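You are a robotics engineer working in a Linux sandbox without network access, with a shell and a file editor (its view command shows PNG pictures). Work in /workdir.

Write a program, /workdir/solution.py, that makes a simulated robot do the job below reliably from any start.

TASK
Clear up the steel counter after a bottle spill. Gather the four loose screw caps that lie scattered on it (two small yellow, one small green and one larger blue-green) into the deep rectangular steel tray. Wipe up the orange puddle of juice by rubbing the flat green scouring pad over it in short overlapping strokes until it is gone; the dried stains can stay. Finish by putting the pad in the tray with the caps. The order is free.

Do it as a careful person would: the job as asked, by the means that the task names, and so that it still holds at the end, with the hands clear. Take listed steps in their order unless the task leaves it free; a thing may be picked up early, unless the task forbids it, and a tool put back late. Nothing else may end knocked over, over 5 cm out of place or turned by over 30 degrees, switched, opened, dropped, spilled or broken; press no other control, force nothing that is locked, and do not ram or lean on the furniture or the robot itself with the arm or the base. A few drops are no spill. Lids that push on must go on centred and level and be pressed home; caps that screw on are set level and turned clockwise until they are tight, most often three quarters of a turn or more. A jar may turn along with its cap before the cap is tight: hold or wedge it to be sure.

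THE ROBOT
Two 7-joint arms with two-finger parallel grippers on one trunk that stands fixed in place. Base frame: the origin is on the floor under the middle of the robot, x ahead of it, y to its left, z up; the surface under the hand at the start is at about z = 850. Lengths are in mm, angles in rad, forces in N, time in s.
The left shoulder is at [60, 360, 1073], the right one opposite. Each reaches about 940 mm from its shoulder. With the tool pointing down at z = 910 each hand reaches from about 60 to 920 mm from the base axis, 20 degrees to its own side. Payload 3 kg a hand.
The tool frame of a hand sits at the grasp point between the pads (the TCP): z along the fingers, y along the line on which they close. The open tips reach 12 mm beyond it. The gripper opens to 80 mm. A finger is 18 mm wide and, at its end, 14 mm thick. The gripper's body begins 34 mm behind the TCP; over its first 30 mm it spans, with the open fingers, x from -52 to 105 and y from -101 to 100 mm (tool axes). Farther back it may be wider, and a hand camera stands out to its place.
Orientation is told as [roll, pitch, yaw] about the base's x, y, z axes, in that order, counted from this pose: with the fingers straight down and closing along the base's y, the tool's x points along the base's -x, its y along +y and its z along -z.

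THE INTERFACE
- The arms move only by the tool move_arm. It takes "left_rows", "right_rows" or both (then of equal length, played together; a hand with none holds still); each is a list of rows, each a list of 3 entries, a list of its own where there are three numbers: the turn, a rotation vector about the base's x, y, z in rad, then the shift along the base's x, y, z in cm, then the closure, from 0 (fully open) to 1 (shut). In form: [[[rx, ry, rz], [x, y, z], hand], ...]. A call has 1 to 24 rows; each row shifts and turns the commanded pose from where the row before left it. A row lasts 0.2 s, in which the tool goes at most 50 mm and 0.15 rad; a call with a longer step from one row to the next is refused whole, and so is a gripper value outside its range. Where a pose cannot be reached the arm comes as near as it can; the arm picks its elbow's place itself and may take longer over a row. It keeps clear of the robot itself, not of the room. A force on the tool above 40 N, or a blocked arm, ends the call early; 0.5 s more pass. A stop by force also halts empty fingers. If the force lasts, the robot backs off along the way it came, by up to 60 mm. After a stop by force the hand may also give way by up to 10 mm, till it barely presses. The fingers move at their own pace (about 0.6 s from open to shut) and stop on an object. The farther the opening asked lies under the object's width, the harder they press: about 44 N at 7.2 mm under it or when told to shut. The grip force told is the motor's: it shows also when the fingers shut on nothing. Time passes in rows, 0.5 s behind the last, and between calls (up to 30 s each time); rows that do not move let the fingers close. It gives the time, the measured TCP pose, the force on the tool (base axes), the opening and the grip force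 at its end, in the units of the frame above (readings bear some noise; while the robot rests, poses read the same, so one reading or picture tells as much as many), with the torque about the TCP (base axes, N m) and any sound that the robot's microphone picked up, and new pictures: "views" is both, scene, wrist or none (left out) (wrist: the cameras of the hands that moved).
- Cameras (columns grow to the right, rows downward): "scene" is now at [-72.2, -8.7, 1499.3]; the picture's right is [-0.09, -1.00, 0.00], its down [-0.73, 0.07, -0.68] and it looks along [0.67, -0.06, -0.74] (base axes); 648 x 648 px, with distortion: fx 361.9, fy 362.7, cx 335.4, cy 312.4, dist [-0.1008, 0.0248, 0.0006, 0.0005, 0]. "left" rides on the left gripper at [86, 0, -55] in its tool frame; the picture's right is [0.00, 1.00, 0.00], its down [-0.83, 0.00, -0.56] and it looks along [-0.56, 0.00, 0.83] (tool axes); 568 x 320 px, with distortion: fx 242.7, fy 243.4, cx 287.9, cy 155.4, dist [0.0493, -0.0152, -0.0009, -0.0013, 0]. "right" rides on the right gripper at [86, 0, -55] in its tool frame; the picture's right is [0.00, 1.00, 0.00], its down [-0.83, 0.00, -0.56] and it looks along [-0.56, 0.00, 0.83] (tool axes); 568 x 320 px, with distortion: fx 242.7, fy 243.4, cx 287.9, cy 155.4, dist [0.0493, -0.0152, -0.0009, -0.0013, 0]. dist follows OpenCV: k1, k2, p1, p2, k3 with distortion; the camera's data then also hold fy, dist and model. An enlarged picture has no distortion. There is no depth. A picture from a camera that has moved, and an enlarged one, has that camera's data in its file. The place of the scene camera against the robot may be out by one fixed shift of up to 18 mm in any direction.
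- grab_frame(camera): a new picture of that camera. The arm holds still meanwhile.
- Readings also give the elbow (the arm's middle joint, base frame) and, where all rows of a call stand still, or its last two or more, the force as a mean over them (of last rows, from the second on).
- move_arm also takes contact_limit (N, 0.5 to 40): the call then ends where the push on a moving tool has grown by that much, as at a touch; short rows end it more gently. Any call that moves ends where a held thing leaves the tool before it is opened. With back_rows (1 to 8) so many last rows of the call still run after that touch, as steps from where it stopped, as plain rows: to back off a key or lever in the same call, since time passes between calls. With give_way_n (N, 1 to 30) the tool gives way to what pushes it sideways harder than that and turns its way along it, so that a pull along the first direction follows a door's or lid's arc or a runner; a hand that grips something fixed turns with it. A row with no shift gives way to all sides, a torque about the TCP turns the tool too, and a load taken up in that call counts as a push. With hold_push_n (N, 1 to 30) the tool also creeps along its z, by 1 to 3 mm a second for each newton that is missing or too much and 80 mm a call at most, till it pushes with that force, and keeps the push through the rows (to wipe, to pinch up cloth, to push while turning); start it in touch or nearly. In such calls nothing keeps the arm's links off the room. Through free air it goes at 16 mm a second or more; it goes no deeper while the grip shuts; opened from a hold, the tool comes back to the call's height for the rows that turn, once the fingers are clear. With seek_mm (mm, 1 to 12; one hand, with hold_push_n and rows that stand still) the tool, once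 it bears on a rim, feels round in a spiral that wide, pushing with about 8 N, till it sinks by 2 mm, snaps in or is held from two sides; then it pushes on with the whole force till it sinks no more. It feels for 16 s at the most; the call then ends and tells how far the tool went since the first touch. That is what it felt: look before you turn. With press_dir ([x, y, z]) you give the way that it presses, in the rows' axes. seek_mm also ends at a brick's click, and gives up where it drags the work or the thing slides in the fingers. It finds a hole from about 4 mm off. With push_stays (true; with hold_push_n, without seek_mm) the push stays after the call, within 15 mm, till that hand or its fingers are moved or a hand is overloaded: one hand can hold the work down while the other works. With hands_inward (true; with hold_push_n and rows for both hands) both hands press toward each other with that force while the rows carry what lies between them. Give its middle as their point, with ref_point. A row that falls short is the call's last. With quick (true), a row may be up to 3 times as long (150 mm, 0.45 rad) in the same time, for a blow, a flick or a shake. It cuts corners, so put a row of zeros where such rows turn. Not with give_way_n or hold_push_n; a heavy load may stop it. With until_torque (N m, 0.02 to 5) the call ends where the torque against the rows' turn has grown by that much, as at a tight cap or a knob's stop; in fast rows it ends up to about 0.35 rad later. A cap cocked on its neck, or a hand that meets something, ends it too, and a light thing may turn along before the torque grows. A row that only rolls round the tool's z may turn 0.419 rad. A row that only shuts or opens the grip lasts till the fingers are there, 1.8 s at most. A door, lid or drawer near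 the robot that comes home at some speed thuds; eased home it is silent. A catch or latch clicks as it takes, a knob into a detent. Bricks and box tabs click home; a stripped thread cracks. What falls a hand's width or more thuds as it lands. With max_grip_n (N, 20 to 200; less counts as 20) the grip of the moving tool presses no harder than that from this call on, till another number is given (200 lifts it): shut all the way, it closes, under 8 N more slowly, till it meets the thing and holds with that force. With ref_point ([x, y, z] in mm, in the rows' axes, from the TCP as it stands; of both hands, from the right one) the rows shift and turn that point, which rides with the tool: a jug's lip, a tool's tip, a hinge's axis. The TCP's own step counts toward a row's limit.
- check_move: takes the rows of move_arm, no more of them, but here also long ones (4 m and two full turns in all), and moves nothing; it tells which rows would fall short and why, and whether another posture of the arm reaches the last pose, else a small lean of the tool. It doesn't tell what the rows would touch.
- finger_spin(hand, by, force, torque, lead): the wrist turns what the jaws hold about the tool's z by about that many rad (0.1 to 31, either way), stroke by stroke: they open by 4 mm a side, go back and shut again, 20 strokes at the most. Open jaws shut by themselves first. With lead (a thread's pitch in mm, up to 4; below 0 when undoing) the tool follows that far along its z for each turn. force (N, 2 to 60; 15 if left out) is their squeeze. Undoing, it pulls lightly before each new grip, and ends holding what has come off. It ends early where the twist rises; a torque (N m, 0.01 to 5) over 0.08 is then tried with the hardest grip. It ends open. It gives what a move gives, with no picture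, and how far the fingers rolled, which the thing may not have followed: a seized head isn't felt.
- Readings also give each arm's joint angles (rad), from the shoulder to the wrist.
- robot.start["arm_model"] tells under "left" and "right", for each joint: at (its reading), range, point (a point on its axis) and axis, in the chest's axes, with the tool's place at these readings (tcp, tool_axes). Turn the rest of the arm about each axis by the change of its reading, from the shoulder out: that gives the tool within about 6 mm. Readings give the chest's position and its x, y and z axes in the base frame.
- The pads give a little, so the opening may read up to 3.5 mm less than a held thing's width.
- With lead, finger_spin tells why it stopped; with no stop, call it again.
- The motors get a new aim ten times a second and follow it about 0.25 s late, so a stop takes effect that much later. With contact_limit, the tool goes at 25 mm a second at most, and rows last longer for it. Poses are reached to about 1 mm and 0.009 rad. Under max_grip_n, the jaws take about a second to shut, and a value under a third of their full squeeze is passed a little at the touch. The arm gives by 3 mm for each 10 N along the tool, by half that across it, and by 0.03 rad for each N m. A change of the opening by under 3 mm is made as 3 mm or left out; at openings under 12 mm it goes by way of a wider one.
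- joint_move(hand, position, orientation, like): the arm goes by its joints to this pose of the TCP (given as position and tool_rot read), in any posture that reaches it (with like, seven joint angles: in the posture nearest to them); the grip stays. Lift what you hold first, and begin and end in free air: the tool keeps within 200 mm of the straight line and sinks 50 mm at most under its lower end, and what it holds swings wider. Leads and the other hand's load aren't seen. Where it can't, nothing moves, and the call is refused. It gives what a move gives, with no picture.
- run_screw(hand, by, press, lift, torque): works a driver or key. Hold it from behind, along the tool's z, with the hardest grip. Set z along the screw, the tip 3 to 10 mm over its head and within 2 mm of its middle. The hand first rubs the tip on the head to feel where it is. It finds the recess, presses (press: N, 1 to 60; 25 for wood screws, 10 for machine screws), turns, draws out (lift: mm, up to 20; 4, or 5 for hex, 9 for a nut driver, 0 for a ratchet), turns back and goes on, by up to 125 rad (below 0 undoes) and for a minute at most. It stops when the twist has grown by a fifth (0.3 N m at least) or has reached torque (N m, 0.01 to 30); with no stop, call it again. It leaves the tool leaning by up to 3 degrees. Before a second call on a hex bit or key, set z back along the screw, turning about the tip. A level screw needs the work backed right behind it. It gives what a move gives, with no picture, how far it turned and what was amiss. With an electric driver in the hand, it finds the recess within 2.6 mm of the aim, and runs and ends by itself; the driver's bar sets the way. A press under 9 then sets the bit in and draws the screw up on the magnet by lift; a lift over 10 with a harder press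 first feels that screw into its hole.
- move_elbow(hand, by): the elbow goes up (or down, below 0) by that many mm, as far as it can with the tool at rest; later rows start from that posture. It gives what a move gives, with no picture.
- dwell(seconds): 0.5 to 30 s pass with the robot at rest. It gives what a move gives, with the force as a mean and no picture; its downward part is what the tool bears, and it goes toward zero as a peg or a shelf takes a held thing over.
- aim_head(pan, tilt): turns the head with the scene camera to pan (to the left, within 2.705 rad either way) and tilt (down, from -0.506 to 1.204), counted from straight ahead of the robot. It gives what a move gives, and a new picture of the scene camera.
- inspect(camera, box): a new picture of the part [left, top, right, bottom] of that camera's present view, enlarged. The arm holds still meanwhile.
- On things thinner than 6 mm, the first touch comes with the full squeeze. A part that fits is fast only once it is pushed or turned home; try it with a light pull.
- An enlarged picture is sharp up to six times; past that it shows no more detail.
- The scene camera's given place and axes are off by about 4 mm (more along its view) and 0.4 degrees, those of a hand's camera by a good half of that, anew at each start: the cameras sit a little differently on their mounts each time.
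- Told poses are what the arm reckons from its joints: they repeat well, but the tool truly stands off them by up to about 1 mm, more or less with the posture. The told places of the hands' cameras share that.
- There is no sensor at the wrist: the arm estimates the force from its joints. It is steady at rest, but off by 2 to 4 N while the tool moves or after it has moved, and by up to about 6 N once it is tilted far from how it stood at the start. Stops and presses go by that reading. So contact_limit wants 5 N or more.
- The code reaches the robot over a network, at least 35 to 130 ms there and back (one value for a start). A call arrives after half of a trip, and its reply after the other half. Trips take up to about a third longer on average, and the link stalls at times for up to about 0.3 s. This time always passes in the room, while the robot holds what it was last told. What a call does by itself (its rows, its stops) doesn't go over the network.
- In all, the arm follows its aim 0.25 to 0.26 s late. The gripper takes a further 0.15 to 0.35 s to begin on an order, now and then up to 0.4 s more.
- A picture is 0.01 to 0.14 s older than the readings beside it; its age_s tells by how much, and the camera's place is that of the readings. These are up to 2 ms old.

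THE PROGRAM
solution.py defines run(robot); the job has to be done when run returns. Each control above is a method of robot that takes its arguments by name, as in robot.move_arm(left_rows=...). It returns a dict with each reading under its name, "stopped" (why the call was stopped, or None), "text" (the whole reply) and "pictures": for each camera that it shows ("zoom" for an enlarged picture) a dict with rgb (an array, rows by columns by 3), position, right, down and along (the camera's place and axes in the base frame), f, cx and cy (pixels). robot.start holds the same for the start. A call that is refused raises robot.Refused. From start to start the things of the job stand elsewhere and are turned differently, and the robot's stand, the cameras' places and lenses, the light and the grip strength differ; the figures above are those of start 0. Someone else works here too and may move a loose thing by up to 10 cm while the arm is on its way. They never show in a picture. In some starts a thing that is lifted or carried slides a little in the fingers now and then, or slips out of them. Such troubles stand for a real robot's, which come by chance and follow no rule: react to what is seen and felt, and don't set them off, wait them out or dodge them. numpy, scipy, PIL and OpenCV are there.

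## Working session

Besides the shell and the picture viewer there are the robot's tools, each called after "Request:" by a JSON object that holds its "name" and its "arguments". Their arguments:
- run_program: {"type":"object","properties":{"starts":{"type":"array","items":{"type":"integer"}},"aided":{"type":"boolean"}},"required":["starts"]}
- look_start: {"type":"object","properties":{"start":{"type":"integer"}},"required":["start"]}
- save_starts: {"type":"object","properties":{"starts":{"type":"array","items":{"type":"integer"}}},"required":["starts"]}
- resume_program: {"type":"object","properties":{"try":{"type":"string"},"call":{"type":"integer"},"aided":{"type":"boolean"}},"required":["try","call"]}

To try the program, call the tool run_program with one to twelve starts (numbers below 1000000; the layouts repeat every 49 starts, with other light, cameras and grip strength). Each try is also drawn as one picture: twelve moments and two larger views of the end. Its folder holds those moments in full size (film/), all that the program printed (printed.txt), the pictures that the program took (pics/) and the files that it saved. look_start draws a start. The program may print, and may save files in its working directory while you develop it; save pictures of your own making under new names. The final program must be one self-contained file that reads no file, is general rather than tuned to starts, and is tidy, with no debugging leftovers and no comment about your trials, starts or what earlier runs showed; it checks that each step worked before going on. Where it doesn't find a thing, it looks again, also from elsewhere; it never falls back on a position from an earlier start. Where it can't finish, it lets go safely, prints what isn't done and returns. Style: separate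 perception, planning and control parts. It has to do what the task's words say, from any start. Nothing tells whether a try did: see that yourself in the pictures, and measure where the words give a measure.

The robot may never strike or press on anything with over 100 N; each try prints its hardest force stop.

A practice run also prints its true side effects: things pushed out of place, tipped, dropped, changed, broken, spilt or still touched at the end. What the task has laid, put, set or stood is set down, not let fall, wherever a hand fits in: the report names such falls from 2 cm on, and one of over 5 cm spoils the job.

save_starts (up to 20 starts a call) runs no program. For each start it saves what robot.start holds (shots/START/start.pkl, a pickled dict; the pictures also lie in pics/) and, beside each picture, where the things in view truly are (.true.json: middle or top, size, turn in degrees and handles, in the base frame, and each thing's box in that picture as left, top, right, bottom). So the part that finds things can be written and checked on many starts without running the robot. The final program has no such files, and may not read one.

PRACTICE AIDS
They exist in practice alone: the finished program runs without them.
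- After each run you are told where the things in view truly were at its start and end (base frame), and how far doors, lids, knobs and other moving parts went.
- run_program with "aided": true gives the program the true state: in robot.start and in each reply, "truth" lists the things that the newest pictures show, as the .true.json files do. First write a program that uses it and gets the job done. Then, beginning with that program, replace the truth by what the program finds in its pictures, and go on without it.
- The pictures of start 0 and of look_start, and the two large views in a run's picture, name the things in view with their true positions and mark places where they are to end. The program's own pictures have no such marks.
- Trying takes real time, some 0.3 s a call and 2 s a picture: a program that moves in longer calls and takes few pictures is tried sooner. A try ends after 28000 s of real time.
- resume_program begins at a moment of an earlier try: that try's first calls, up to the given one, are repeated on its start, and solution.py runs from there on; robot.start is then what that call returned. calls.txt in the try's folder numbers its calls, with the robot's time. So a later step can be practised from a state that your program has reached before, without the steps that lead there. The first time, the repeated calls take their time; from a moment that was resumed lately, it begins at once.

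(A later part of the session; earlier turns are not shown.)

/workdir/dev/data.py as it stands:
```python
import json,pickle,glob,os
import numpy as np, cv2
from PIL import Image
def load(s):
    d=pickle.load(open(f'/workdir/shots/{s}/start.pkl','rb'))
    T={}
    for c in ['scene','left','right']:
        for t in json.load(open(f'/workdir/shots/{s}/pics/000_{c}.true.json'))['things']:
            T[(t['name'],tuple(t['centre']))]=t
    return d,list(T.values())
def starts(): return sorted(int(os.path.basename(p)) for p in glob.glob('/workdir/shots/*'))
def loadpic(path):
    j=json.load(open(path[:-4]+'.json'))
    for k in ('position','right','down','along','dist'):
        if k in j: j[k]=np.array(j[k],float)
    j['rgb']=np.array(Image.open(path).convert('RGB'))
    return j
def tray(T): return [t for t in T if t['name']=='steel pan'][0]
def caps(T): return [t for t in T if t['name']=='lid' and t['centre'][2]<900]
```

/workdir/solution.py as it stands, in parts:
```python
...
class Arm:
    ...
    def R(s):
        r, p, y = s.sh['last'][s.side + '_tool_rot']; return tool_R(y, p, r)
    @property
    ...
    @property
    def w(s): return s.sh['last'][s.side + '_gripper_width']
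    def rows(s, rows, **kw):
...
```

```bash
cd /workdir; mkdir -p src; cat > src/p0_head.py <<'E'
"""Clear a counter after a spill: caps into the tray, puddle wiped up, pad into the tray.

Lengths are in mm, angles in rad and forces in N, in the robot's base frame.
The file has four parts: geometry, perception, planning and control.
"""
import math
from dataclasses import dataclass, replace

import cv2
import numpy as np
from scipy.optimize import minimize
from scipy.spatial.transform import Rotation

COUNTER_Z = 850.0
WORK_AREA = ((200.0, 900.0), (-720.0, 480.0))

TRAY_HALF = np.array([162.5, 132.5])
TRAY_CORNER = 35.0
RIM_WIDTH = 15.0
RIM_Z = COUNTER_Z + 100.0
TRAY_FLOOR_Z = COUNTER_Z + 2.0
WALL_TAPER = 10.0

PAD_SIZE = np.array([146.0, 97.0])
PAD_THICKNESS = 9.0

FINGER_REACH = 12.0
FULL_OPENING = 80.0


@dataclass(frozen=True)
class CapKind:
    colour: str
    radius: float
    height: float
    count: int


CAP_KINDS = (
    CapKind("yellow", 13.5, 11.0, 2),
    CapKind("green", 13.5, 11.0, 1),
    CapKind("teal", 24.0, 22.0, 1),
)


# --------------------------------------------------------------------------- geometry

def turn2(angle):
    c, s = math.cos(angle), math.sin(angle)
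    return np.array([[c, -s], [s, c]])


def at_height(xy, z):
    xy = np.asarray(xy, float)
    return np.concatenate([xy, np.full(xy.shape[:-1] + (1,), float(z))], axis=-1)


def distance(a, b):
    return float(np.linalg.norm(np.asarray(a, float) - b))


def wrap(angle, period=2 * math.pi):
    return (angle + period / 2) % period - period / 2


def box_points(xs, ys, zs):
    return np.stack(np.meshgrid(xs, ys, zs, indexing="ij"), -1).reshape(-1, 3).astype(float)


def in_work_area(xy):
    return all(low < value < high for value, (low, high) in zip(xy, WORK_AREA))


@dataclass(frozen=True)
class Pose:
    """A tool pose: fingers down, turned by yaw, then leant towards the hand camera's side."""
    position: np.ndarray
    yaw: float = 0.0
    lean: float = 0.0

    @property
    def axes(self):
        turn = Rotation.from_euler("yz", [-self.lean, self.yaw])
        return turn.as_matrix() @ np.diag([-1.0, 1.0, -1.0])

    def to_base(self, tool_points):
        return self.position + np.asarray(tool_points, float) @ self.axes.T

    def backed_to(self, z):
        """The pose drawn back along the fingers until the TCP is at height z."""
        along = self.axes[:, 2]
        return replace(self, position=self.position + along * (z - self.position[2]) / along[2])

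    def at_z(self, z):
        return replace(self, position=at_height(self.position[:2], z))


@dataclass(frozen=True)
class Tray:
    xy: np.ndarray
    yaw: float

    def to_base(self, local):
        return self.xy + np.asarray(local, float) @ turn2(self.yaw).T

    def outside_by(self, xy, inset=0.0):
        """Signed distance from the rim's outer edge, drawn in by inset; negative inside."""
        corner = max(TRAY_CORNER - inset, 20.0)
        local = (np.asarray(xy, float) - self.xy) @ turn2(self.yaw)
        q = np.abs(local) - (TRAY_HALF - inset - corner)
        return np.linalg.norm(np.maximum(q, 0), axis=-1) + np.minimum(q.max(-1), 0) - corner

    def holds(self, xy):
        return bool(self.outside_by(xy, RIM_WIDTH + WALL_TAPER) < 0)

    def shift_from(self, other):
        """How far the rim lies from the other tray's rim, at the most."""
        swing = abs(wrap(self.yaw - other.yaw, math.pi)) * TRAY_HALF[0]
        return distance(self.xy, other.xy) + swing


@dataclass(frozen=True)
class Cap:
    kind: CapKind
    xy: np.ndarray
    fit: float = 1.0


@dataclass(frozen=True)
class Pad:
    xy: np.ndarray
    yaw: float
    fit: float = 1.0


@dataclass(frozen=True)
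class Puddle:
    points: np.ndarray

    @property
    def xy(self):
        return self.points.mean(0)


E
cat > src/p1_perception.py <<'E'
# ------------------------------------------------------------------------- perception

# Hue range in degrees and least saturation, after white balance.
COLOURS = {
    "yellow": (37.0, 58.0, 0.52),
    "green": (100.0, 150.0, 0.28),
    "teal": (162.0, 198.0, 0.33),
    "orange": (24.0, 36.0, 0.27),
}
JUICE_HUE = 29.0


class View:
    """One picture with its camera model; hidden lists point clouds that block the sight."""

    def __init__(self, picture, hidden=()):
        self.position = np.array(picture["position"], float)
        self.axes = np.array([picture[key] for key in ("right", "down", "along")], float)
        self.focal = np.array([picture["f"], picture.get("fy", picture["f"])], float)
        self.centre = np.array([picture["cx"], picture["cy"]], float)
        self.dist = np.array(picture.get("dist", np.zeros(5)), float)
        rgb = self._balanced(np.asarray(picture["rgb"], np.float32) / 255)
        self.hsv = cv2.cvtColor(cv2.GaussianBlur(rgb, (0, 0), 0.7), cv2.COLOR_RGB2HSV)
        self.log_grey = np.log(rgb.mean(2) + 0.05)
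        self.clear = np.ones(rgb.shape[:2], np.uint8)
        for cloud in hidden:
            self._hide(cloud)

    @staticmethod
    def _balanced(rgb):
        pixels = rgb[::3, ::3].reshape(-1, 3)
        top, low = pixels.max(1), pixels.min(1)
        grey = pixels[(top - low < 0.25 * top) & (top > 0.15) & (top < 0.9)]
        if len(grey) < 100:
            return rgb
        return rgb / np.median(grey / grey.mean(1, keepdims=True), 0)

    def _hide(self, cloud):
        local = (cloud - self.position) @ self.axes.T
        local = local[local[:, 2] > 5.0]
        if len(local) >= 3:
            pixels = self.centre + self.focal * local[:, :2] / local[:, 2:]
            cv2.fillConvexPoly(self.clear, cv2.convexHull(pixels.astype(np.int32)), 0)

    def project(self, points):
        """Pixels of base points; those far outside the lens's field land off the picture."""
        local = (np.asarray(points, float) - self.position) @ self.axes.T
        depth = np.maximum(local[..., 2], 1e-3)
        x, y = local[..., 0] / depth, local[..., 1] / depth
        r2 = x * x + y * y
        k1, k2, p1, p2, k3 = self.dist
        gain = 1 + r2 * (k1 + r2 * (k2 + r2 * k3))
        bent = np.stack([x * gain + 2 * p1 * x * y + p2 * (r2 + 2 * x * x),
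                         y * gain + 2 * p2 * x * y + p1 * (r2 + 2 * y * y)], -1)
        return np.where((r2 < 3.0)[..., None], self.centre + self.focal * bent, -1e3)

    def cast(self, pixels, z):
        """The xy places where the pixels' rays meet the level plane at z."""
        pixels = (np.asarray(pixels, float).reshape(-1, 1, 2) - self.centre) / self.focal
        rays = at_height(cv2.undistortPoints(pixels, np.eye(3), self.dist)[:, 0], 1.0) @ self.axes
        reach = (z - self.position[2]) / np.minimum(rays[:, 2:], -1e-3)
        return self.position[:2] + reach * rays[:, :2]

    def plan(self, image, centre, half, z, step):
        """The image as seen from above on the plane at z (rows: x), and where it is valid."""
        ticks = np.arange(-round(half / step), round(half / step) + 1) * step
        grid = np.stack(np.meshgrid(ticks, ticks, indexing="ij"), -1) + centre
        pixels = self.project(at_height(grid, z)).astype(np.float32)
        patch = cv2.remap(image.astype(np.float32), pixels, None, cv2.INTER_LINEAR,
                          borderMode=cv2.BORDER_REPLICATE)
        return patch, cv2.remap(self.clear, pixels, None, cv2.INTER_NEAREST), grid

    def shows(self, xy, half, z=COUNTER_Z):
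        return bool(self.plan(self.clear, xy, half, z, half / 4)[1].all())

    def mask(self, colour):
        low, high, saturation = COLOURS[colour]
        hue, sat, value = cv2.split(self.hsv)
        mask = (hue > low) & (hue < high) & (sat > saturation) & (value > 0.06)
        return mask.astype(np.uint8) & self.clear


@dataclass(frozen=True)
class Blob:
    mask: np.ndarray
    outline: np.ndarray
    area: float
    xy: np.ndarray


def find_blobs(view, mask, z):
    """The mask's connected patches, measured on the level plane at z."""
    mask = cv2.morphologyEx(mask, cv2.MORPH_OPEN, np.ones((2, 2), np.uint8), anchor=(0, 0))
    contours, _ = cv2.findContours(mask, cv2.RETR_EXTERNAL, cv2.CHAIN_APPROX_NONE)
    blobs = []
    for contour in contours:
        if cv2.contourArea(contour) < 12:
            continue
        outline = view.cast(contour, z).astype(np.float32)
        moments = cv2.moments(outline)
        if moments["m00"] < 1:
            continue
        xy = np.array([moments["m10"], moments["m01"]]) / moments["m00"]
        if in_work_area(xy):
            filled = cv2.drawContours(np.zeros_like(mask), [contour], -1, 1, -1)
            blobs.append(Blob(filled, outline, moments["m00"], xy))
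    return blobs


def fit_cap(view, blob, kind):
    """Fit the cap's round top to a blob, by the edge that faces away from the camera."""
    step, ring = 0.5, 4.0
    top_z = COUNTER_Z + kind.height
    patch, valid, grid = view.plan(blob.mask, blob.xy, 2.5 * kind.radius + 15, top_z, step)
    size = round((kind.radius + ring) / step)
    offsets = (np.moveaxis(np.indices((2 * size + 1,) * 2), 0, -1) - size) * step
    radius = np.linalg.norm(offsets, axis=-1)
    towards = view.position[:2] - blob.xy
    far_side = offsets @ towards < 0.2 * radius * np.linalg.norm(towards)
    inside = (radius < kind.radius) & (radius > kind.radius - 2 * ring)
    outside = (radius > kind.radius) & (radius < kind.radius + ring) & far_side
    template = (inside / inside.sum() - outside / outside.sum()).astype(np.float32)
    scores = cv2.filter2D(patch * valid, -1, template)
    best = np.unravel_index(scores.argmax(), scores.shape)
    return Cap(kind, grid[best], float(scores[best]))


def find_caps(view):
    """Everything in the view that has a cap's colour and about its size, best fit first."""
    caps = []
    for kind in CAP_KINDS:
        middle_z = COUNTER_Z + kind.height / 2
        for blob in find_blobs(view, view.mask(kind.colour), middle_z):
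            slant = distance(blob.xy, view.position[:2]) / (view.position[2] - middle_z)
            expected = kind.radius * (math.pi * kind.radius + 2 * kind.height * slant)
            if 0.3 < blob.area / expected < 1.9:
                caps.append(fit_cap(view, blob, kind))
    return sorted(caps, key=lambda cap: -cap.fit)


def find_pad(view):
    """The pad; its fit tells how well the green patch matches a whole pad lying flat."""
    blobs = find_blobs(view, view.mask("green"), COUNTER_Z + PAD_THICKNESS / 2)
    blobs = [blob for blob in blobs if 0.25 < blob.area / PAD_SIZE.prod() < 1.6]
    if not blobs:
        return None
    blob = max(blobs, key=lambda blob: blob.area)
    xy, size, degrees = cv2.minAreaRect(blob.outline)
    yaw = math.radians(degrees) + (math.pi / 2 if size[0] < size[1] else 0.0)
    size = np.sort(size)[::-1]
    match = np.minimum(size / PAD_SIZE, PAD_SIZE / size).prod()
    return Pad(np.array(xy), yaw, float(match * blob.area / size.prod()))


def find_puddle(view):
    """The patch most like fresh juice: dried stains are redder, duller and darker."""
    best, least = None, 1.0
    for blob in find_blobs(view, view.mask("orange"), COUNTER_Z):
        hue, sat, _ = np.median(view.hsv[blob.mask > 0], 0)
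        unlike = abs(hue - JUICE_HUE) / 2.5
        if 800 < blob.area < 12000 and sat > 0.34 and unlike < least:
            best, least = Puddle(blob.outline.astype(float)), unlike
    return best


def rim_outline(inset, spacing=6.0):
    """Points and outward normals round the rim, in the tray's own axes."""
    corner = TRAY_CORNER - inset
    core = TRAY_HALF - TRAY_CORNER
    points, normals = [], []
    signs = np.array([(1, 1), (-1, 1), (-1, -1), (1, -1)])
    for k in range(4):
        start, end = signs[k] * core, signs[(k + 1) % 4] * core
        for angle in (k + np.arange(0, 1, spacing / (corner * math.pi / 2))) * math.pi / 2:
            normals.append(turn2(angle)[:, 0])
            points.append(start + corner * normals[-1])
        for share in np.arange(0, 1, spacing / distance(start, end)):
            normals.append(turn2((k + 1) * math.pi / 2)[:, 0])
            points.append(start + share * (end - start) + corner * normals[-1])
    return np.array(points), np.array(normals)


RIM_INNER, RIM_OUTER = rim_outline(RIM_WIDTH), rim_outline(0.0)


def edge_field(views, centre, half, step, blur):
    """Edges on the rim's plane: signed direction (2 channels), unsigned (2) and validity."""
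    total = 0.0
    for view in views:
        patch, valid, _ = view.plan(view.log_grey, centre, half, RIM_Z, step)
        valid = cv2.erode(valid, np.ones((round(3 * blur / step) * 2 + 1,) * 2, np.uint8))
        gx, gy = np.gradient(cv2.GaussianBlur(patch, (0, 0), blur / step), step)
        scale = valid / np.sqrt(gx * gx + gy * gy + 0.012 ** 2)
        gx, gy = gx * scale, gy * scale
        total = total + np.stack([gx, gy, gx * gx - gy * gy, 2 * gx * gy, valid], -1)
    return total.astype(np.float32)


def rim_template(yaw):
    """Rim points with their weights on the edge field: the rim is brighter than the inside."""
    points, weights = [], []
    for (places, normals), signed, unsigned in ((RIM_INNER, 1.0, 0.3), (RIM_OUTER, 0.0, 0.6)):
        nx, ny = (normals @ turn2(yaw).T).T
        points.append(places @ turn2(yaw).T)
        weights.append(np.stack([signed * nx, signed * ny, unsigned * (nx * nx - ny * ny),
                                 unsigned * 2 * nx * ny], -1) / len(places))
    return np.concatenate(points), np.concatenate(weights)


def search_tray(views, centre, reach, yaws):
    """The best place of the rim on a coarse grid within reach of centre."""
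    step = 3.0
    size = math.ceil(np.linalg.norm(TRAY_HALF) / step)
    span = round(reach / step)
    field = edge_field(views, centre, (size + span) * step, step, 3.0)[..., :4].copy()
    best, best_score = None, -np.inf
    for yaw in yaws:
        points, weights = rim_template(yaw)
        template = np.zeros((2 * size + 1, 2 * size + 1, 4), np.float32)
        np.add.at(template, tuple((np.round(points / step).astype(int) + size).T), weights)
        scores = cv2.matchTemplate(field, template, cv2.TM_CCORR)
        cell = np.unravel_index(scores.argmax(), scores.shape)
        if scores[cell] > best_score:
            best, best_score = Tray(centre + (np.array(cell) - span) * step, yaw), scores[cell]
    return best


def refine_tray(views, tray):
    """Refine the tray's pose; also gives the strength of the rim's edges and the share seen."""
    half = 235.0
    field = edge_field(views, tray.xy, half, 1.0, 2.0)

    def sample(change):
        points, weights = rim_template(tray.yaw + change[2] / 150)
        cells = (points * (1 + change[3] / 400) + change[:2] + half).astype(np.float32)
        values = np.stack([cv2.remap(channel, cells[None, :, 1], cells[None, :, 0],
                                     cv2.INTER_LINEAR)[0] for channel in channels], -1)
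        return (values[:, :4] * weights).sum(), values[:, 4].mean()

    channels = cv2.split(field)
    simplex = np.vstack([np.zeros(4), 3 * np.eye(4)])
    change = minimize(lambda c: 0.001 * c[3] ** 2 - sample(c)[0], simplex[0], method="Nelder-Mead",
                      options={"initial_simplex": simplex, "xatol": 0.2, "fatol": 1e-3}).x
    score, seen = sample(change)
    fitted = Tray(tray.xy + change[:2], tray.yaw + change[2] / 150)
    return fitted, float(score / max(seen, 0.05)), float(seen)


def find_tray(views, near=None):
    """The tray, looked for round its last pose or else everywhere; None if the rim is unclear."""
    if near is None:
        centre, reach = np.mean(WORK_AREA, axis=1), 420.0
        yaws = np.radians(np.arange(0, 180, 2.0))
    else:
        centre, reach = near.xy, 130.0
        yaws = near.yaw + np.radians(np.arange(-30, 31, 2.0))
    tray, strength, seen = refine_tray(views, search_tray(views, centre, reach, yaws))
    log("tray fit", tray, round(strength, 2), round(seen, 2))
    return tray if strength > 0.5 and seen > 0.35 else None


E
cat > dev/t3.py <<'E'
import sys,time; sys.path.insert(0,'dev')
from data import *
exec(open('src/p0_head.py').read()+open('src/p1_perception.py').read())
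def log(*a): print('  ',a[2:],end=' ')
np.set_printoptions(precision=1,suppress=True)
for s in starts():
    d,T=load(s); t=tray(T)
    v=View(d['pictures']['scene'])
    print(s,end='')
    t0=time.process_time(); tr=find_tray([v]); dt=time.process_time()-t0
    print('tray',None if tr is None else (tr.xy-t['centre'][:2],round(np.degrees(wrap(tr.yaw-np.radians(t['yaw']),np.pi)),1)),round(dt,1),end=' ')
    pad=[x for x in T if x['name']=='scouring pad'][0]
    p=find_pad(v); print('pad',p.xy-pad['centre'][:2],round(np.degrees(p.yaw)%180),round(p.fit,2),end=' ')
    pu=find_puddle(v); print('puddle',None if pu is None else (pu.xy,np.ptp(pu.points,axis=0)))
    for cam in ('scene','left','right'):
        v=View(d['pictures'][cam]); o=[]
        for c in find_caps(v):
            e=min((c.xy-x['centre'][:2] for x in caps(T)),key=np.linalg.norm)
            o.append(f"{c.kind.colour[0]}{e if np.linalg.norm(e)<50 else 'FALSE'+str(c.xy)}{c.fit:.2f}")
        if o: print('      ',cam,*o,end='')
    print()
E
python3 dev/t3.py
```

```text
0   (1.43, 1.0) tray (array([10.3, -0.4]), np.float64(0.2)) 1.5 pad [16.3  6.9] 98 0.86 puddle (array([460.4, 227.5]), array([51.8, 63. ]))
       scene g[7.1 3.3]0.86 gFALSE[252.8  75.8]0.86 y[ 8.1 -0.1]0.85 y[10.4  4.9]0.84 t[9.  1.3]0.74       left y[-5.2 -2.4]0.89
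1   (1.38, 1.0) tray (array([-3.5, -4. ]), np.float64(0.5)) 1.4 pad [4.9 5.5] 98 0.84 puddle (array([550., 225.]), array([49.6, 62.9]))
       scene y[-2.7  1.7]0.87 g[-4.5  1.8]0.87 gFALSE[326.3  76.6]0.85 y[-3.5 -7.4]0.84 t[-3.5 -6. ]0.78       right t[-0.5  2.6]0.67
2   (1.13, 1.0) tray (array([23.5, -5.1]), np.float64(0.3)) 1.4 pad [27.3  3.9] 99 0.86 puddle (array([571.3, 224. ]), array([52.8, 62.3]))
       scene gFALSE[348.7  72.2]0.87 y[24.2  0.9]0.84 g[20.2  0.6]0.83 y[24.8 -8.6]0.81 t[25.6 -7.1]0.74       left y[-2.7 -1.8]0.89       right y[-4.7 -0. ]0.90 g[-5.2 -3.6]0.88 y[-6.1 -3.7]0.87 t[-6.7  0.8]0.80
3   (1.3, 1.0) tray (array([-1.3, -3.8]), np.float64(0.1)) 1.4 pad [4.8 4.9] 98 0.84 puddle (array([500.5, 223.9]), array([54.4, 62.7]))
       scene y[2.1 1.3]0.88 g[-1.7  0.6]0.87 gFALSE[282.6  73.7]0.87 y[ 1.  -5.9]0.86 t[ 0.8 -4.7]0.77       left y[-4.2 -0.5]0.90
4   (1.2, 1.0) tray (array([15.5, -4.1]), np.float64(-0.2)) 1.4 pad [24.6  5. ] 99 0.83 puddle (array([467.5, 274.1]), array([54.3, 62.3]))
       scene g[13.1 -0.6]0.85 gFALSE[255.5 114.9]0.85 y[ 15.2 -10. ]0.84 y[17.2 -0.3]0.81 t[18.  -9.1]0.75       right t[-7.5  0.8]0.49
5   (1.03, 1.0) tray (array([9.1, 2.7]), np.float64(0.4)) 1.5 pad [18.5 13.1] 97 0.86 puddle (array([564.1, 283. ]), array([50.4, 60.6]))
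       scene y[13.9  9.3]0.86 y[9.5 3.1]0.84 g[10.5  8.1]0.82 gFALSE[336.5 124.9]0.82 t[8.7 5.1]0.74       left y[-3.7 -1.1]0.87
6   (1.17, 1.0) tray (array([7.2, 5.6]), np.float64(0.5)) 1.4 pad [15.1 10.9] 98 0.86 puddle (array([561.6, 231.1]), array([51.8, 60.5]))
       scene gFALSE[339.7  81.4]0.87 y[12.  10.4]0.82 g[10.   8.7]0.80 y[11.1  6.3]0.76 t[9.5 9.4]0.69       left y[-1.8  1.4]0.87       right y[-3.9  1.8]0.91 t[-4.4  3.2]0.73
7   (1.35, 1.0) tray (array([-9.2, -4.2]), np.float64(-0.1)) 1.4 pad [-7.1  1.1] 99 0.87 puddle (array([491.8, 271.4]), array([52.1, 62.1]))
       scene gFALSE[278.  115.5]0.85 y[-8.9 -2.7]0.85 y[-8.9 -0.5]0.84 g[-10.   -0.3]0.82 t[-9.5 -2.3]0.76       left y[-7.5 -0.3]0.89       right t[-6.8  4.6]0.66
8   (1.45, 1.0) tray (array([18.8,  9.3]), np.float64(0.4)) 1.4 pad [25.7 19.8] 98 0.81 puddle (array([467.7, 239.7]), array([55.2, 64.3]))
       scene y[17.1 16.1]0.87 gFALSE[256.8  84.5]0.87 g[12.9 15.2]0.87 y[16.   6.7]0.83 t[17.3  7.7]0.77       right gFALSE[637.3  98. ]0.63
9   (1.32, 1.0) tray (array([  7. , -10.8]), np.float64(0.1)) 1.4 pad [15.1 -0.3] 98 0.86 puddle (array([508.9, 269.3]), array([51.4, 62. ]))
       scene gFALSE[294.2 112.9]0.88 y[ 7.2 -4.1]0.84 g[ 3.6 -4.8]0.83 y[  4.4 -13.2]0.82 t[  5.1 -12. ]0.74
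10   (1.19, 1.0) tray (array([  5.6, -11.1]), np.float64(-0.1)) 1.4 pad [17.1 -4.6] 97 0.86 puddle (array([462.4, 217.5]), array([54. , 60.6]))
       scene g[ 8.3 -5. ]0.86 y[12.  -5.1]0.86 gFALSE[251.9  69.5]0.86 y[ 3. -8.]0.83 t[ 2.  -8.9]0.74       right y[  0.6 -10. ]0.90 t[0.5 0.4]0.68
11   (1.1, 1.0) tray (array([22.7,  3.4]), np.float64(0.6)) 1.4 pad [27.9 16.3] 98 0.81 puddle (array([520.7, 186.2]), array([55.8, 63.2]))
       scene g[16.4 12.4]0.86 y[20.9 12.2]0.86 gFALSE[300.7  40.7]0.86 y[20.2  1.3]0.83 t[21.2  1.7]0.76       right t[-6.2 -0.8]0.72
12   (1.29, 1.0) tray (array([10.6, -7.9]), np.float64(0.2)) 1.4 pad [19.1 -1.5] 98 0.86 puddle (array([464.8, 168.7]), array([54.6, 63.1]))
       scene y[13.9 -3.5]0.88 gFALSE[257.7  28.2]0.86 g[10.7 -3.1]0.86 y[ 8.8 -6.6]0.81 t[ 9.6 -6.3]0.69       right y[-2.8 -2.6]0.89 t[-5.8  3.4]0.66 y[-3.   2.9]0.50
13   (1.08, 1.0) tray (array([9.8, 3.4]), np.float64(0.4)) 1.4 pad [19.5 10. ] 98 0.85 puddle (array([565.2, 229.9]), array([51.6, 60.2]))
       scene gFALSE[339.3  78.4]0.83 g[10.6  6.9]0.82 y[15.4  7. ]0.82 y[10.2  3.7]0.80 t[9.4 5.1]0.64       left y[-5.4  2.1]0.88       right t[-3.3  1. ]0.68 y[-4.  -2.1]0.61
14   (1.14, 1.0) tray (array([15.9, -2.6]), np.float64(0.3)) 1.4 pad [21.6  8.1] 99 0.86 puddle (array([515.2, 228.9]), array([51.9, 62. ]))
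       scene gFALSE[297.4  77.3]0.87 y[16.8  5.8]0.82 g[12.7  5.7]0.81 y[14.9 -5.4]0.80 t[17.  -4.3]0.73       left y[-7.8  0.4]0.90       right t[-4.  -1.5]0.75 gFALSE[690.7 104.2]0.65
15   (1.2, 1.0) tray (array([14.3,  2.2]), np.float64(-1.0)) 1.4 pad [26.6  7.3] 97 0.86 puddle (array([522.5, 176.7]), array([52.4, 60. ]))
       scene gFALSE[305.3  34.4]0.83 g[17.5  5.4]0.83 y[20.  6.]0.81 y[14.1  4.6]0.74 t[15.6  6.5]0.52       right y[-2. -5.]0.90 y[ -4.4 -12.1]0.88 g[ -2.3 -11.6]0.68 t[-5.2 -4.5]0.67
16   (1.3, 1.0) tray (array([ 7. , -3.4]), np.float64(-0.0)) 1.4 pad [12.9  6.4] 98 0.86 puddle (array([506.9, 226.7]), array([54.7, 63.4]))
       scene y[6.7 3.8]0.87 gFALSE[292.7  74.6]0.87 g[2.9 2.9]0.86 y[ 6.4 -5.2]0.85 t[ 7.  -4.3]0.79       left y[-1.5  1.6]0.86
17   (1.22, 1.0) tray (array([-1.3,  6.6]), np.float64(-0.1)) 1.3 pad [ 6.4 13.4] 98 0.87 puddle (array([553. , 233.8]), array([53.5, 61.7]))
       scene gFALSE[331.  84.]0.87 y[ 1.9 12.2]0.84 g[-0.8 11.2]0.80 y[-2.2  9.7]0.79 t[-4.4 10.1]0.70       right y[ 1.  -1.2]0.92 y[-2.2 -8.7]0.90 t[-2.5 -0.7]0.78
18   (1.08, 1.0) tray (array([ 19.9, -18.3]), np.float64(-1.4)) 1.4 pad [28.6 -5.8] 98 0.82 puddle (array([572.9, 214.5]), array([51.9, 62.1]))
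       scene y[23.7 -8.5]0.85 g[19.3 -8.7]0.85 gFALSE[344.  68.]0.84 y[ 18.6 -17.8]0.83       left y[-4.  -4.2]0.90       right y[ -5.4 -12.9]0.89 y[-3.3 -1.8]0.89 g[ -3.  -11.6]0.87 t[-6.5 -1. ]0.71
19   (1.27, 1.0) tray (array([15.2,  0.7]), np.float64(-0.3)) 1.4 pad [23.7  8. ] 97 0.85 puddle (array([518.9, 227.7]), array([53.1, 61.7]))
       scene gFALSE[303.1  79.3]0.87 y[21.  6.]0.87 g[16.5  5.6]0.85 y[15.5  0.9]0.83 t[16.3  3.4]0.58       left y[-7.5  1. ]0.91       right y[-2.2 -6.1]0.91 t[-5.5 -1.6]0.72
20   (1.29, 1.0) tray (array([18.3, -1. ]), np.float64(0.0)) 1.3 pad [22.5 14.2] 98 0.81 puddle (array([514.9, 234.2]), array([48.5, 64.3]))
       scene g[12.1  8.8]0.85 gFALSE[294.3  83.1]0.84 y[13.9 -6. ]0.84 y[17.1  9.4]0.80 t[15.3 -5.8]0.74       right y[-3.  -4.5]0.89 g[-2.2 -6.2]0.88 t[-4.7 -4.8]0.81
21   (1.34, 1.0) tray (array([19.6,  2.4]), np.float64(0.6)) 1.3 pad [27.3 12. ] 98 0.87 puddle (array([471.2, 231. ]), array([52.4, 63.3]))
       scene y[20.7  7.6]0.86 y[21.2  2.1]0.81 gFALSE[265.1  79.4]0.81 g[17.4  6.7]0.78 t[20.4  3.9]0.69       left y[-4.4 -2.2]0.87
22   (1.24, 1.0) tray (array([-6.3, -7.9]), np.float64(-0.2)) 1.4 pad [ 0.2 -4.7] 98 0.86 puddle (array([549.7, 215.6]), array([50.3, 62. ]))
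       scene y[-1.7 -5.7]0.86 gFALSE[330.5  71. ]0.84 g[-2.7 -6.1]0.83 y[-5.4 -5.2]0.59 t[-4.5 -2. ]0.44       right t[-2.2  1.8]0.65
23   (1.15, 1.0) tray (array([16., -6.]), np.float64(0.3)) 1.4 pad [21.9  3.8] 100 0.84 puddle (array([516.7, 172.2]), array([50.8, 59.7]))
       scene y[17.1  0.6]0.85 gFALSE[300.3  29.6]0.81 g[12.7 -1.2]0.77 y[18.8 -7.5]0.76 t[20.7 -6. ]0.68       left y[ 0.4 -1.1]0.90       right y[-2.5 -1.2]0.92 y[ -3.9 -12.8]0.81 t[-6.2  0. ]0.76
24   (1.33, 1.0) tray (array([ 8. , -4.1]), np.float64(0.1)) 1.4 pad [11.4  3.2] 98 0.86 puddle (array([456.5, 172.1]), array([54.2, 62.7]))
       scene y[7.8 0.5]0.90 g[ 4.5 -0.9]0.88 gFALSE[252.9  29.6]0.87 y[10.2 -6. ]0.85 t[10.  -4.5]0.77       right t[-2.5 -2.4]0.64
25   (1.26, 1.0) tray (array([-6.5, -6.6]), np.float64(0.4)) 1.4 pad [0.6 0.7] 98 0.85 puddle (array([447.7, 220.6]), array([51.6, 61.2]))
       scene gFALSE[239.1  71.6]0.86 g[-6.5 -2.3]0.85 y[-2.1 -1.8]0.84
26   (1.07, 1.0) tray (array([22.1,  7.8]), np.float64(0.0)) 1.3 pad [38.9 15.1] 98 0.8 puddle (array([530.1, 235.2]), array([55.4, 64. ]))
       scene gFALSE[306.6  80.4]0.88 y[28.  10.2]0.84 y[24.2 -1.8]0.84 g[23.2  9.3]0.82 t[27.9 -1.3]0.74       left y[-1.9 -1.6]0.83       right t[-3.   2.3]0.71
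27   (1.15, 1.0) tray (array([ 11.5, -11. ]), np.float64(-1.0)) 1.4 pad [33.4  6.7] 97 0.83 puddle (array([476.4, 229.4]), array([56. , 62.2]))
       scene y[23.7  6.1]0.88 gFALSE[262.2  77.8]0.87 g[20.5  6.5]0.87
28   (1.23, 1.0) tray (array([16.7, -2.2]), np.float64(-0.4)) 1.3 pad [24.9  3. ] 98 0.86 puddle (array([521.4, 224.4]), array([50.8, 61.2]))
       scene gFALSE[304.8  78.5]0.84 y[17.2 -1. ]0.81 g[18.4  3.2]0.81 y[21.5  3.2]0.79 t[16.8 -1.8]0.61       left y[-3.6  0.9]0.88       right y[-0.1 -0.8]0.90 g[-0.6 -5.2]0.87 t[-3.1 -0.7]0.77 y[-1.8 -3.8]0.71
29   (1.18, 1.0) tray (array([ -0.3, -10.1]), np.float64(-2.1)) 1.4 pad [7.9 4.2] 98 0.83 puddle (array([502.6, 274.5]), array([55.6, 63. ]))
       scene y[2.6 1.4]0.88 y[-0.5 -6.5]0.87 g[-0.6  0.5]0.86 gFALSE[288.1 116.5]0.85       left y[ 0.3 -0.4]0.91
```

```bash
cd /workdir; python3 - <<'E'
s=open('src/p1_perception.py').read()
s=s.replace("""            pixels = self.centre + self.focal * local[:, :2] / local[:, 2:]
""","""            pixels = np.clip(self.centre + self.focal * local[:, :2] / local[:, 2:], -9e3, 9e3)
""")
s=s.replace('''def find_pad(view):''','''def sort_caps(views, tray):
    """The caps in the tray and those outside it; mirror images in its walls are left out."""
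    stored, loose = [], []
    for view in views:
        for cap in find_caps(view):
            share = (RIM_Z - COUNTER_Z) / (view.position[2] - COUNTER_Z)
            sight_at_rim = cap.xy + share * (view.position[:2] - cap.xy)
            through_opening = tray.outside_by(sight_at_rim) < 0
            if cap.fit < 0.4 or through_opening != tray.holds(cap.xy):
                continue
            group = stored if through_opening else loose
            if not any(same_cap(cap, other) for other in group):
                group.append(cap)
    return stored, loose


def same_cap(cap, other):
    return cap.kind == other.kind and distance(cap.xy, other.xy) < 1.7 * cap.kind.radius


def coloured_spots(view, centre, half):
    """Places round centre where something coloured lies on the counter."""
    coloured = (view.hsv[..., 1] > 0.33) & (view.hsv[..., 2] > 0.1)
    patch, valid, grid = view.plan(coloured, centre, half, COUNTER_Z + 8, 4.0)
    return grid[(patch > 0.5) & (valid > 0)]


def find_pad(view):''')
s=s.replace('''def rim_outline(''','''def juice_left(view, puddle):
    """Places in and round the puddle that still look like juice."""
    hue, sat, value = cv2.split(view.hsv)
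    juicy = (hue > 22) & (hue < 38) & (sat > 0.17) & (value > 0.2)
    half = np.ptp(puddle.points, axis=0).max() / 2 + 45
    patch, valid, grid = view.plan(juicy, puddle.xy, half, COUNTER_Z, 1.0)
    found = ((patch > 0.5) & (valid > 0)).astype(np.uint8)
    return grid[cv2.morphologyEx(found, cv2.MORPH_OPEN, np.ones((3, 3), np.uint8)) > 0]


def rim_outline(''')
open('src/p1_perception.py','w').write(s)
E
cat > src/p2_planning.py <<'E'
# --------------------------------------------------------------------------- planning

TRAVEL_Z = RIM_Z + 45.0
PAD_TRAVEL_Z = RIM_Z + 100.0
MAX_STRETCH = 708.0
EASY_STRETCH = 670.0
CAP_GAP = 13.0
PINCH_OPENING = 72.0
STROKE_LENGTH = 60.0
STROKE_SPACING = 7.0

HAND_BODY = np.concatenate([
    box_points([-52, 105], np.linspace(-101, 101, 13), np.linspace(-34, -124, 10)),
    box_points(np.linspace(-52, 105, 9), [-101, 101], np.linspace(-34, -124, 10)),
])


def finger_tips(opening):
    ys = opening / 2 + np.array([0.0, 7.0, 14.0])
    return box_points([-9, 0, 9], np.concatenate([ys, -ys]), [FINGER_REACH])


def tip_depth(lean):
    """How far the lowest edge of the fingers lies under the TCP."""
    return FINGER_REACH * math.cos(lean) + 9.0 * abs(math.sin(lean))


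def nearest_gap(points, others):
    if len(others) == 0:
        return math.inf
    return float(np.linalg.norm(points[:, None, :2] - np.asarray(others)[None], axis=-1).min())


def room_beside(pose, tray):
    """The gap between the hand's body and the outside of the tray."""
    body = pose.to_base(HAND_BODY)
    sideways = tray.outside_by(body[:, :2]) + RIM_WIDTH * (body[:, 2] < RIM_Z - 20)
    above = body[:, 2] - RIM_Z
    return float(np.where(above > 0, np.hypot(np.maximum(sideways, 0), above), sideways).min())


def room_within(pose, tray):
    """The gap between the hand's body and the tray's walls, on the way straight down."""
    body = pose.to_base(HAND_BODY)
    body = body[body[:, 2] < RIM_Z + 15]
    taper = WALL_TAPER * np.clip((RIM_Z - body[:, 2]) / (RIM_Z - COUNTER_Z), 0, 1)
    return float((-tray.outside_by(body[:, :2], RIM_WIDTH) - taper).min())


@dataclass(frozen=True)
class Reach:
    """What one arm can reach with its fingers down; outward is +1 for the left, -1 the right."""
    shoulder: np.ndarray
    outward: float

    def stretch(self, pose):
        wrist = pose.to_base([0, 0, -207.0]) - self.shoulder
        return math.hypot(np.linalg.norm(wrist[:2]) - 88.0, wrist[2])

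    def yaws(self, xy, base, period):
        """Those of base + k * period that the last joint allows at xy."""
        dx, dy = xy - self.shoulder[:2]
        middle = math.atan2(dy, dx) - 0.8 * self.outward
        first = middle + wrap(base - middle, period)
        steps = math.ceil(math.pi / period)
        yaws = first + period * np.arange(-steps, steps + 1)
        return yaws[np.abs(yaws - middle) < 2.3]

    def effort(self, pose, from_yaw):
        """A cost for stretching, leaning and turning; infinite out of reach."""
        stretch = max(self.stretch(pose), self.stretch(pose.at_z(PAD_TRAVEL_Z)) - 10)
        if stretch > MAX_STRETCH:
            return math.inf
        return 0.5 * max(stretch - EASY_STRETCH, 0) + 35 * abs(pose.lean) + 3 * abs(pose.yaw - from_yaw)


def cheapest(options):
    cost, choice = min(options, key=lambda option: option[0], default=(math.inf, None))
    return choice if cost < math.inf else None


def plan_look(tray, reach, viewpoint):
    """A pose from which the hand's camera sees the tray and the counter on its own side."""
    back, aside, yaw = ((110, 310, 0.35), (-20, 330, 0.9), (190, 400, 0.0))[viewpoint % 3]
    x = min(max(tray.xy[0] - back, 300.0), 600.0)
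    position = np.array([x, tray.xy[1] + aside * reach.outward, COUNTER_Z + 330])
    return Pose(position, -yaw * reach.outward, -0.25)


def plan_cap_grasp(cap, tray, clutter, reach, from_yaw):
    """A grasp that keeps the hand off the tray and the fingers off the cap's neighbours."""
    clutter = [xy for xy in clutter if distance(xy, cap.xy) > cap.kind.radius + 9]
    tips = finger_tips(2 * (cap.kind.radius + CAP_GAP))
    options = []
    for lean in np.radians([0, 7, 14, 20]):
        position = at_height(cap.xy, COUNTER_Z + tip_depth(lean) + 1.0)
        for yaw in reach.yaws(cap.xy, tray.yaw, math.radians(10)):
            pose = Pose(position, yaw, lean)
            room = room_beside(pose, tray)
            if room < 4:
                continue
            crowding = 10 - min(nearest_gap(pose.to_base(tips), clutter), 10)
            if lean > 0.2:
                crowding += 0.5 * (25 - min(nearest_gap(pose.to_base([[90, 0, -40]]), clutter), 25))
            cost = reach.effort(pose, from_yaw) + 2 * crowding - 1.5 * min(room, 16) - 0.2 * min(room, 35)
            options.append((cost, pose))
    return cheapest(options)


def poses_in_tray(tray, reach, z):
    """Poses at height z in the tray that leave the hand some room, each with that room."""
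    for yaw in reach.yaws(tray.xy, tray.yaw, math.pi / 2):
        for lean in np.radians([0, 6, 12]):
            for local in box_points(np.arange(-80, 81, 8), np.arange(-56, 57, 8), [0])[:, :2]:
                pose = Pose(at_height(tray.to_base(local), z), yaw, lean)
                if tray.outside_by(pose.to_base([[26, 0, 0]])[0, :2]) < -85:
                    room = room_within(pose, tray)
                    if room >= 10:
                        yield pose, room


def plan_cap_rest(kind, grasp_lean, tray, stored, reach, from_yaw):
    """Where to set a cap down in the tray, clear of the caps that are there."""
    tips = finger_tips(2 * kind.radius + CAP_GAP)
    options = []
    for pose, room in poses_in_tray(tray, reach, TRAY_FLOOR_Z + FINGER_REACH):
        gaps = [min(distance(pose.position[:2], cap.xy) - kind.radius,
                    nearest_gap(pose.to_base(tips), [cap.xy])) - cap.kind.radius for cap in stored]
        gap = min(gaps + [15.0])
        aside = distance(pose.position[:2], tray.xy)
        cost = (reach.effort(pose, from_yaw) - min(room, 20) - 1.2 * gap - 3 * min(gap - 4, 0)
                - 0.1 * aside + 10 * abs(pose.lean - grasp_lean))
        options.append((cost, pose.at_z(TRAY_FLOOR_Z + tip_depth(pose.lean))))
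    return cheapest(options)


def plan_pad_pinch(pad, tray, reach, from_yaw):
    """The fingers stand on the pad's middle and close across its short side."""
    options = []
    for shift in (0, -12, 12, -24, 24):
        xy = pad.xy + shift * turn2(pad.yaw)[:, 0]
        for yaw in reach.yaws(xy, pad.yaw, math.pi):
            pose = Pose(at_height(xy, COUNTER_Z + PAD_THICKNESS + FINGER_REACH), yaw)
            room = room_beside(pose, tray)
            if room >= 5:
                options.append((reach.effort(pose, from_yaw) + 0.5 * abs(shift) - min(room, 25), pose))
    return cheapest(options)


def plan_strokes(points, yaw):
    """A zigzag of short overlapping strokes, along the line of the jaws, that covers points."""
    axes = turn2(yaw + math.pi / 2)
    local = points @ axes
    middle = (local.min(0) + local.max(0)) / 2
    half = np.maximum(np.ptp(local, axis=0) / 2 + 3, [20.0, 12.0])
    length = min(2 * half[0], STROKE_LENGTH)
    bands = np.linspace(-1, 1, math.ceil(2 * half[0] / STROKE_LENGTH - 0.2)) * (half[0] - length / 2)
    lanes = np.linspace(-half[1], half[1], math.ceil(2 * half[1] / STROKE_SPACING) + 1)
    path = []
    for number, band in enumerate(bands):
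        for lane in lanes[::(-1) ** number]:
            path.append((band + (-1) ** len(path) * length / 2, lane))
    return (np.array(path) + middle) @ axes.T


def plan_pad_rest(tray, stored, reach, from_yaw):
    """Where to lay the pad in the tray: flat on the floor, and beside the caps if it can be."""
    corners = box_points([-PAD_SIZE[0] / 2, PAD_SIZE[0] / 2], [-PAD_SIZE[1] / 2, PAD_SIZE[1] / 2], [0])
    options = []
    for pose, room in poses_in_tray(tray, reach, TRAY_FLOOR_Z + PAD_THICKNESS + FINGER_REACH):
        margin = -tray.outside_by(pose.to_base(corners)[:, :2], RIM_WIDTH + WALL_TAPER).max()
        if margin < 5:
            continue
        overlap = 0.0
        for cap in stored:
            local = np.abs((cap.xy - pose.position[:2]) @ turn2(pose.yaw))
            overlap += max((PAD_SIZE / 2 + cap.kind.radius - local).min(), 0)
        cost = reach.effort(pose, from_yaw) - min(room, 20) - 0.5 * min(margin, 20) + 0.15 * overlap
        options.append((cost, pose))
    return cheapest(options)


E
cat > src/p3_control.py <<'E'
# ---------------------------------------------------------------------------- control

FAST, STEADY, SLOW, CREEP = 45.0, 25.0, 10.0, 3.0   # mm per row
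ROW_TURN = 0.13
ROWS_PER_CALL = 24
TOUCH_N = 8.0
CAP_GRIP_N = 25.0
PINCH_PUSH_N = (11.0, 15.0, 19.0)
WIPE_PUSH_N = 9.0
WIPE_STEP = 15.0
LOOK_OPENING = 14.0


class StepFailed(Exception):
    """A step did not do what it was meant to; the job looks again and retries."""


class Arm:
    """One arm: its readings and its moves."""

    def __init__(self, rig, side):
        self.rig, self.side = rig, side
        start = rig.robot.start
        shoulder = np.add(start["chest position"], start["arm_model"][side]["point"][0])
        self.reach = Reach(shoulder, 1.0 if side == "left" else -1.0)
        self.closure = 1 - self.opening / FULL_OPENING
        self.yaw_hint = 0.0
        self.load = None

    def reading(self, name):
        return np.array(self.rig.readings[f"{self.side}_{name}"], float)

    @property
    def opening(self):
        return float(self.reading("gripper_width"))

    @property
    def axes(self):
        return Rotation.from_euler("xyz", self.reading("tool_rot")).as_matrix() @ Pose(None).axes

    @property
    def pose(self):
        _, pitch, yaw = self.reading("tool_rot")
        return Pose(self.reading("position"), self.yaw_hint + wrap(yaw - self.yaw_hint), -pitch)

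    def set_opening(self, opening):
        """The opening that the next rows ask for."""
        self.closure = 1 - min(opening, FULL_OPENING) / FULL_OPENING

    def rows(self, legs):
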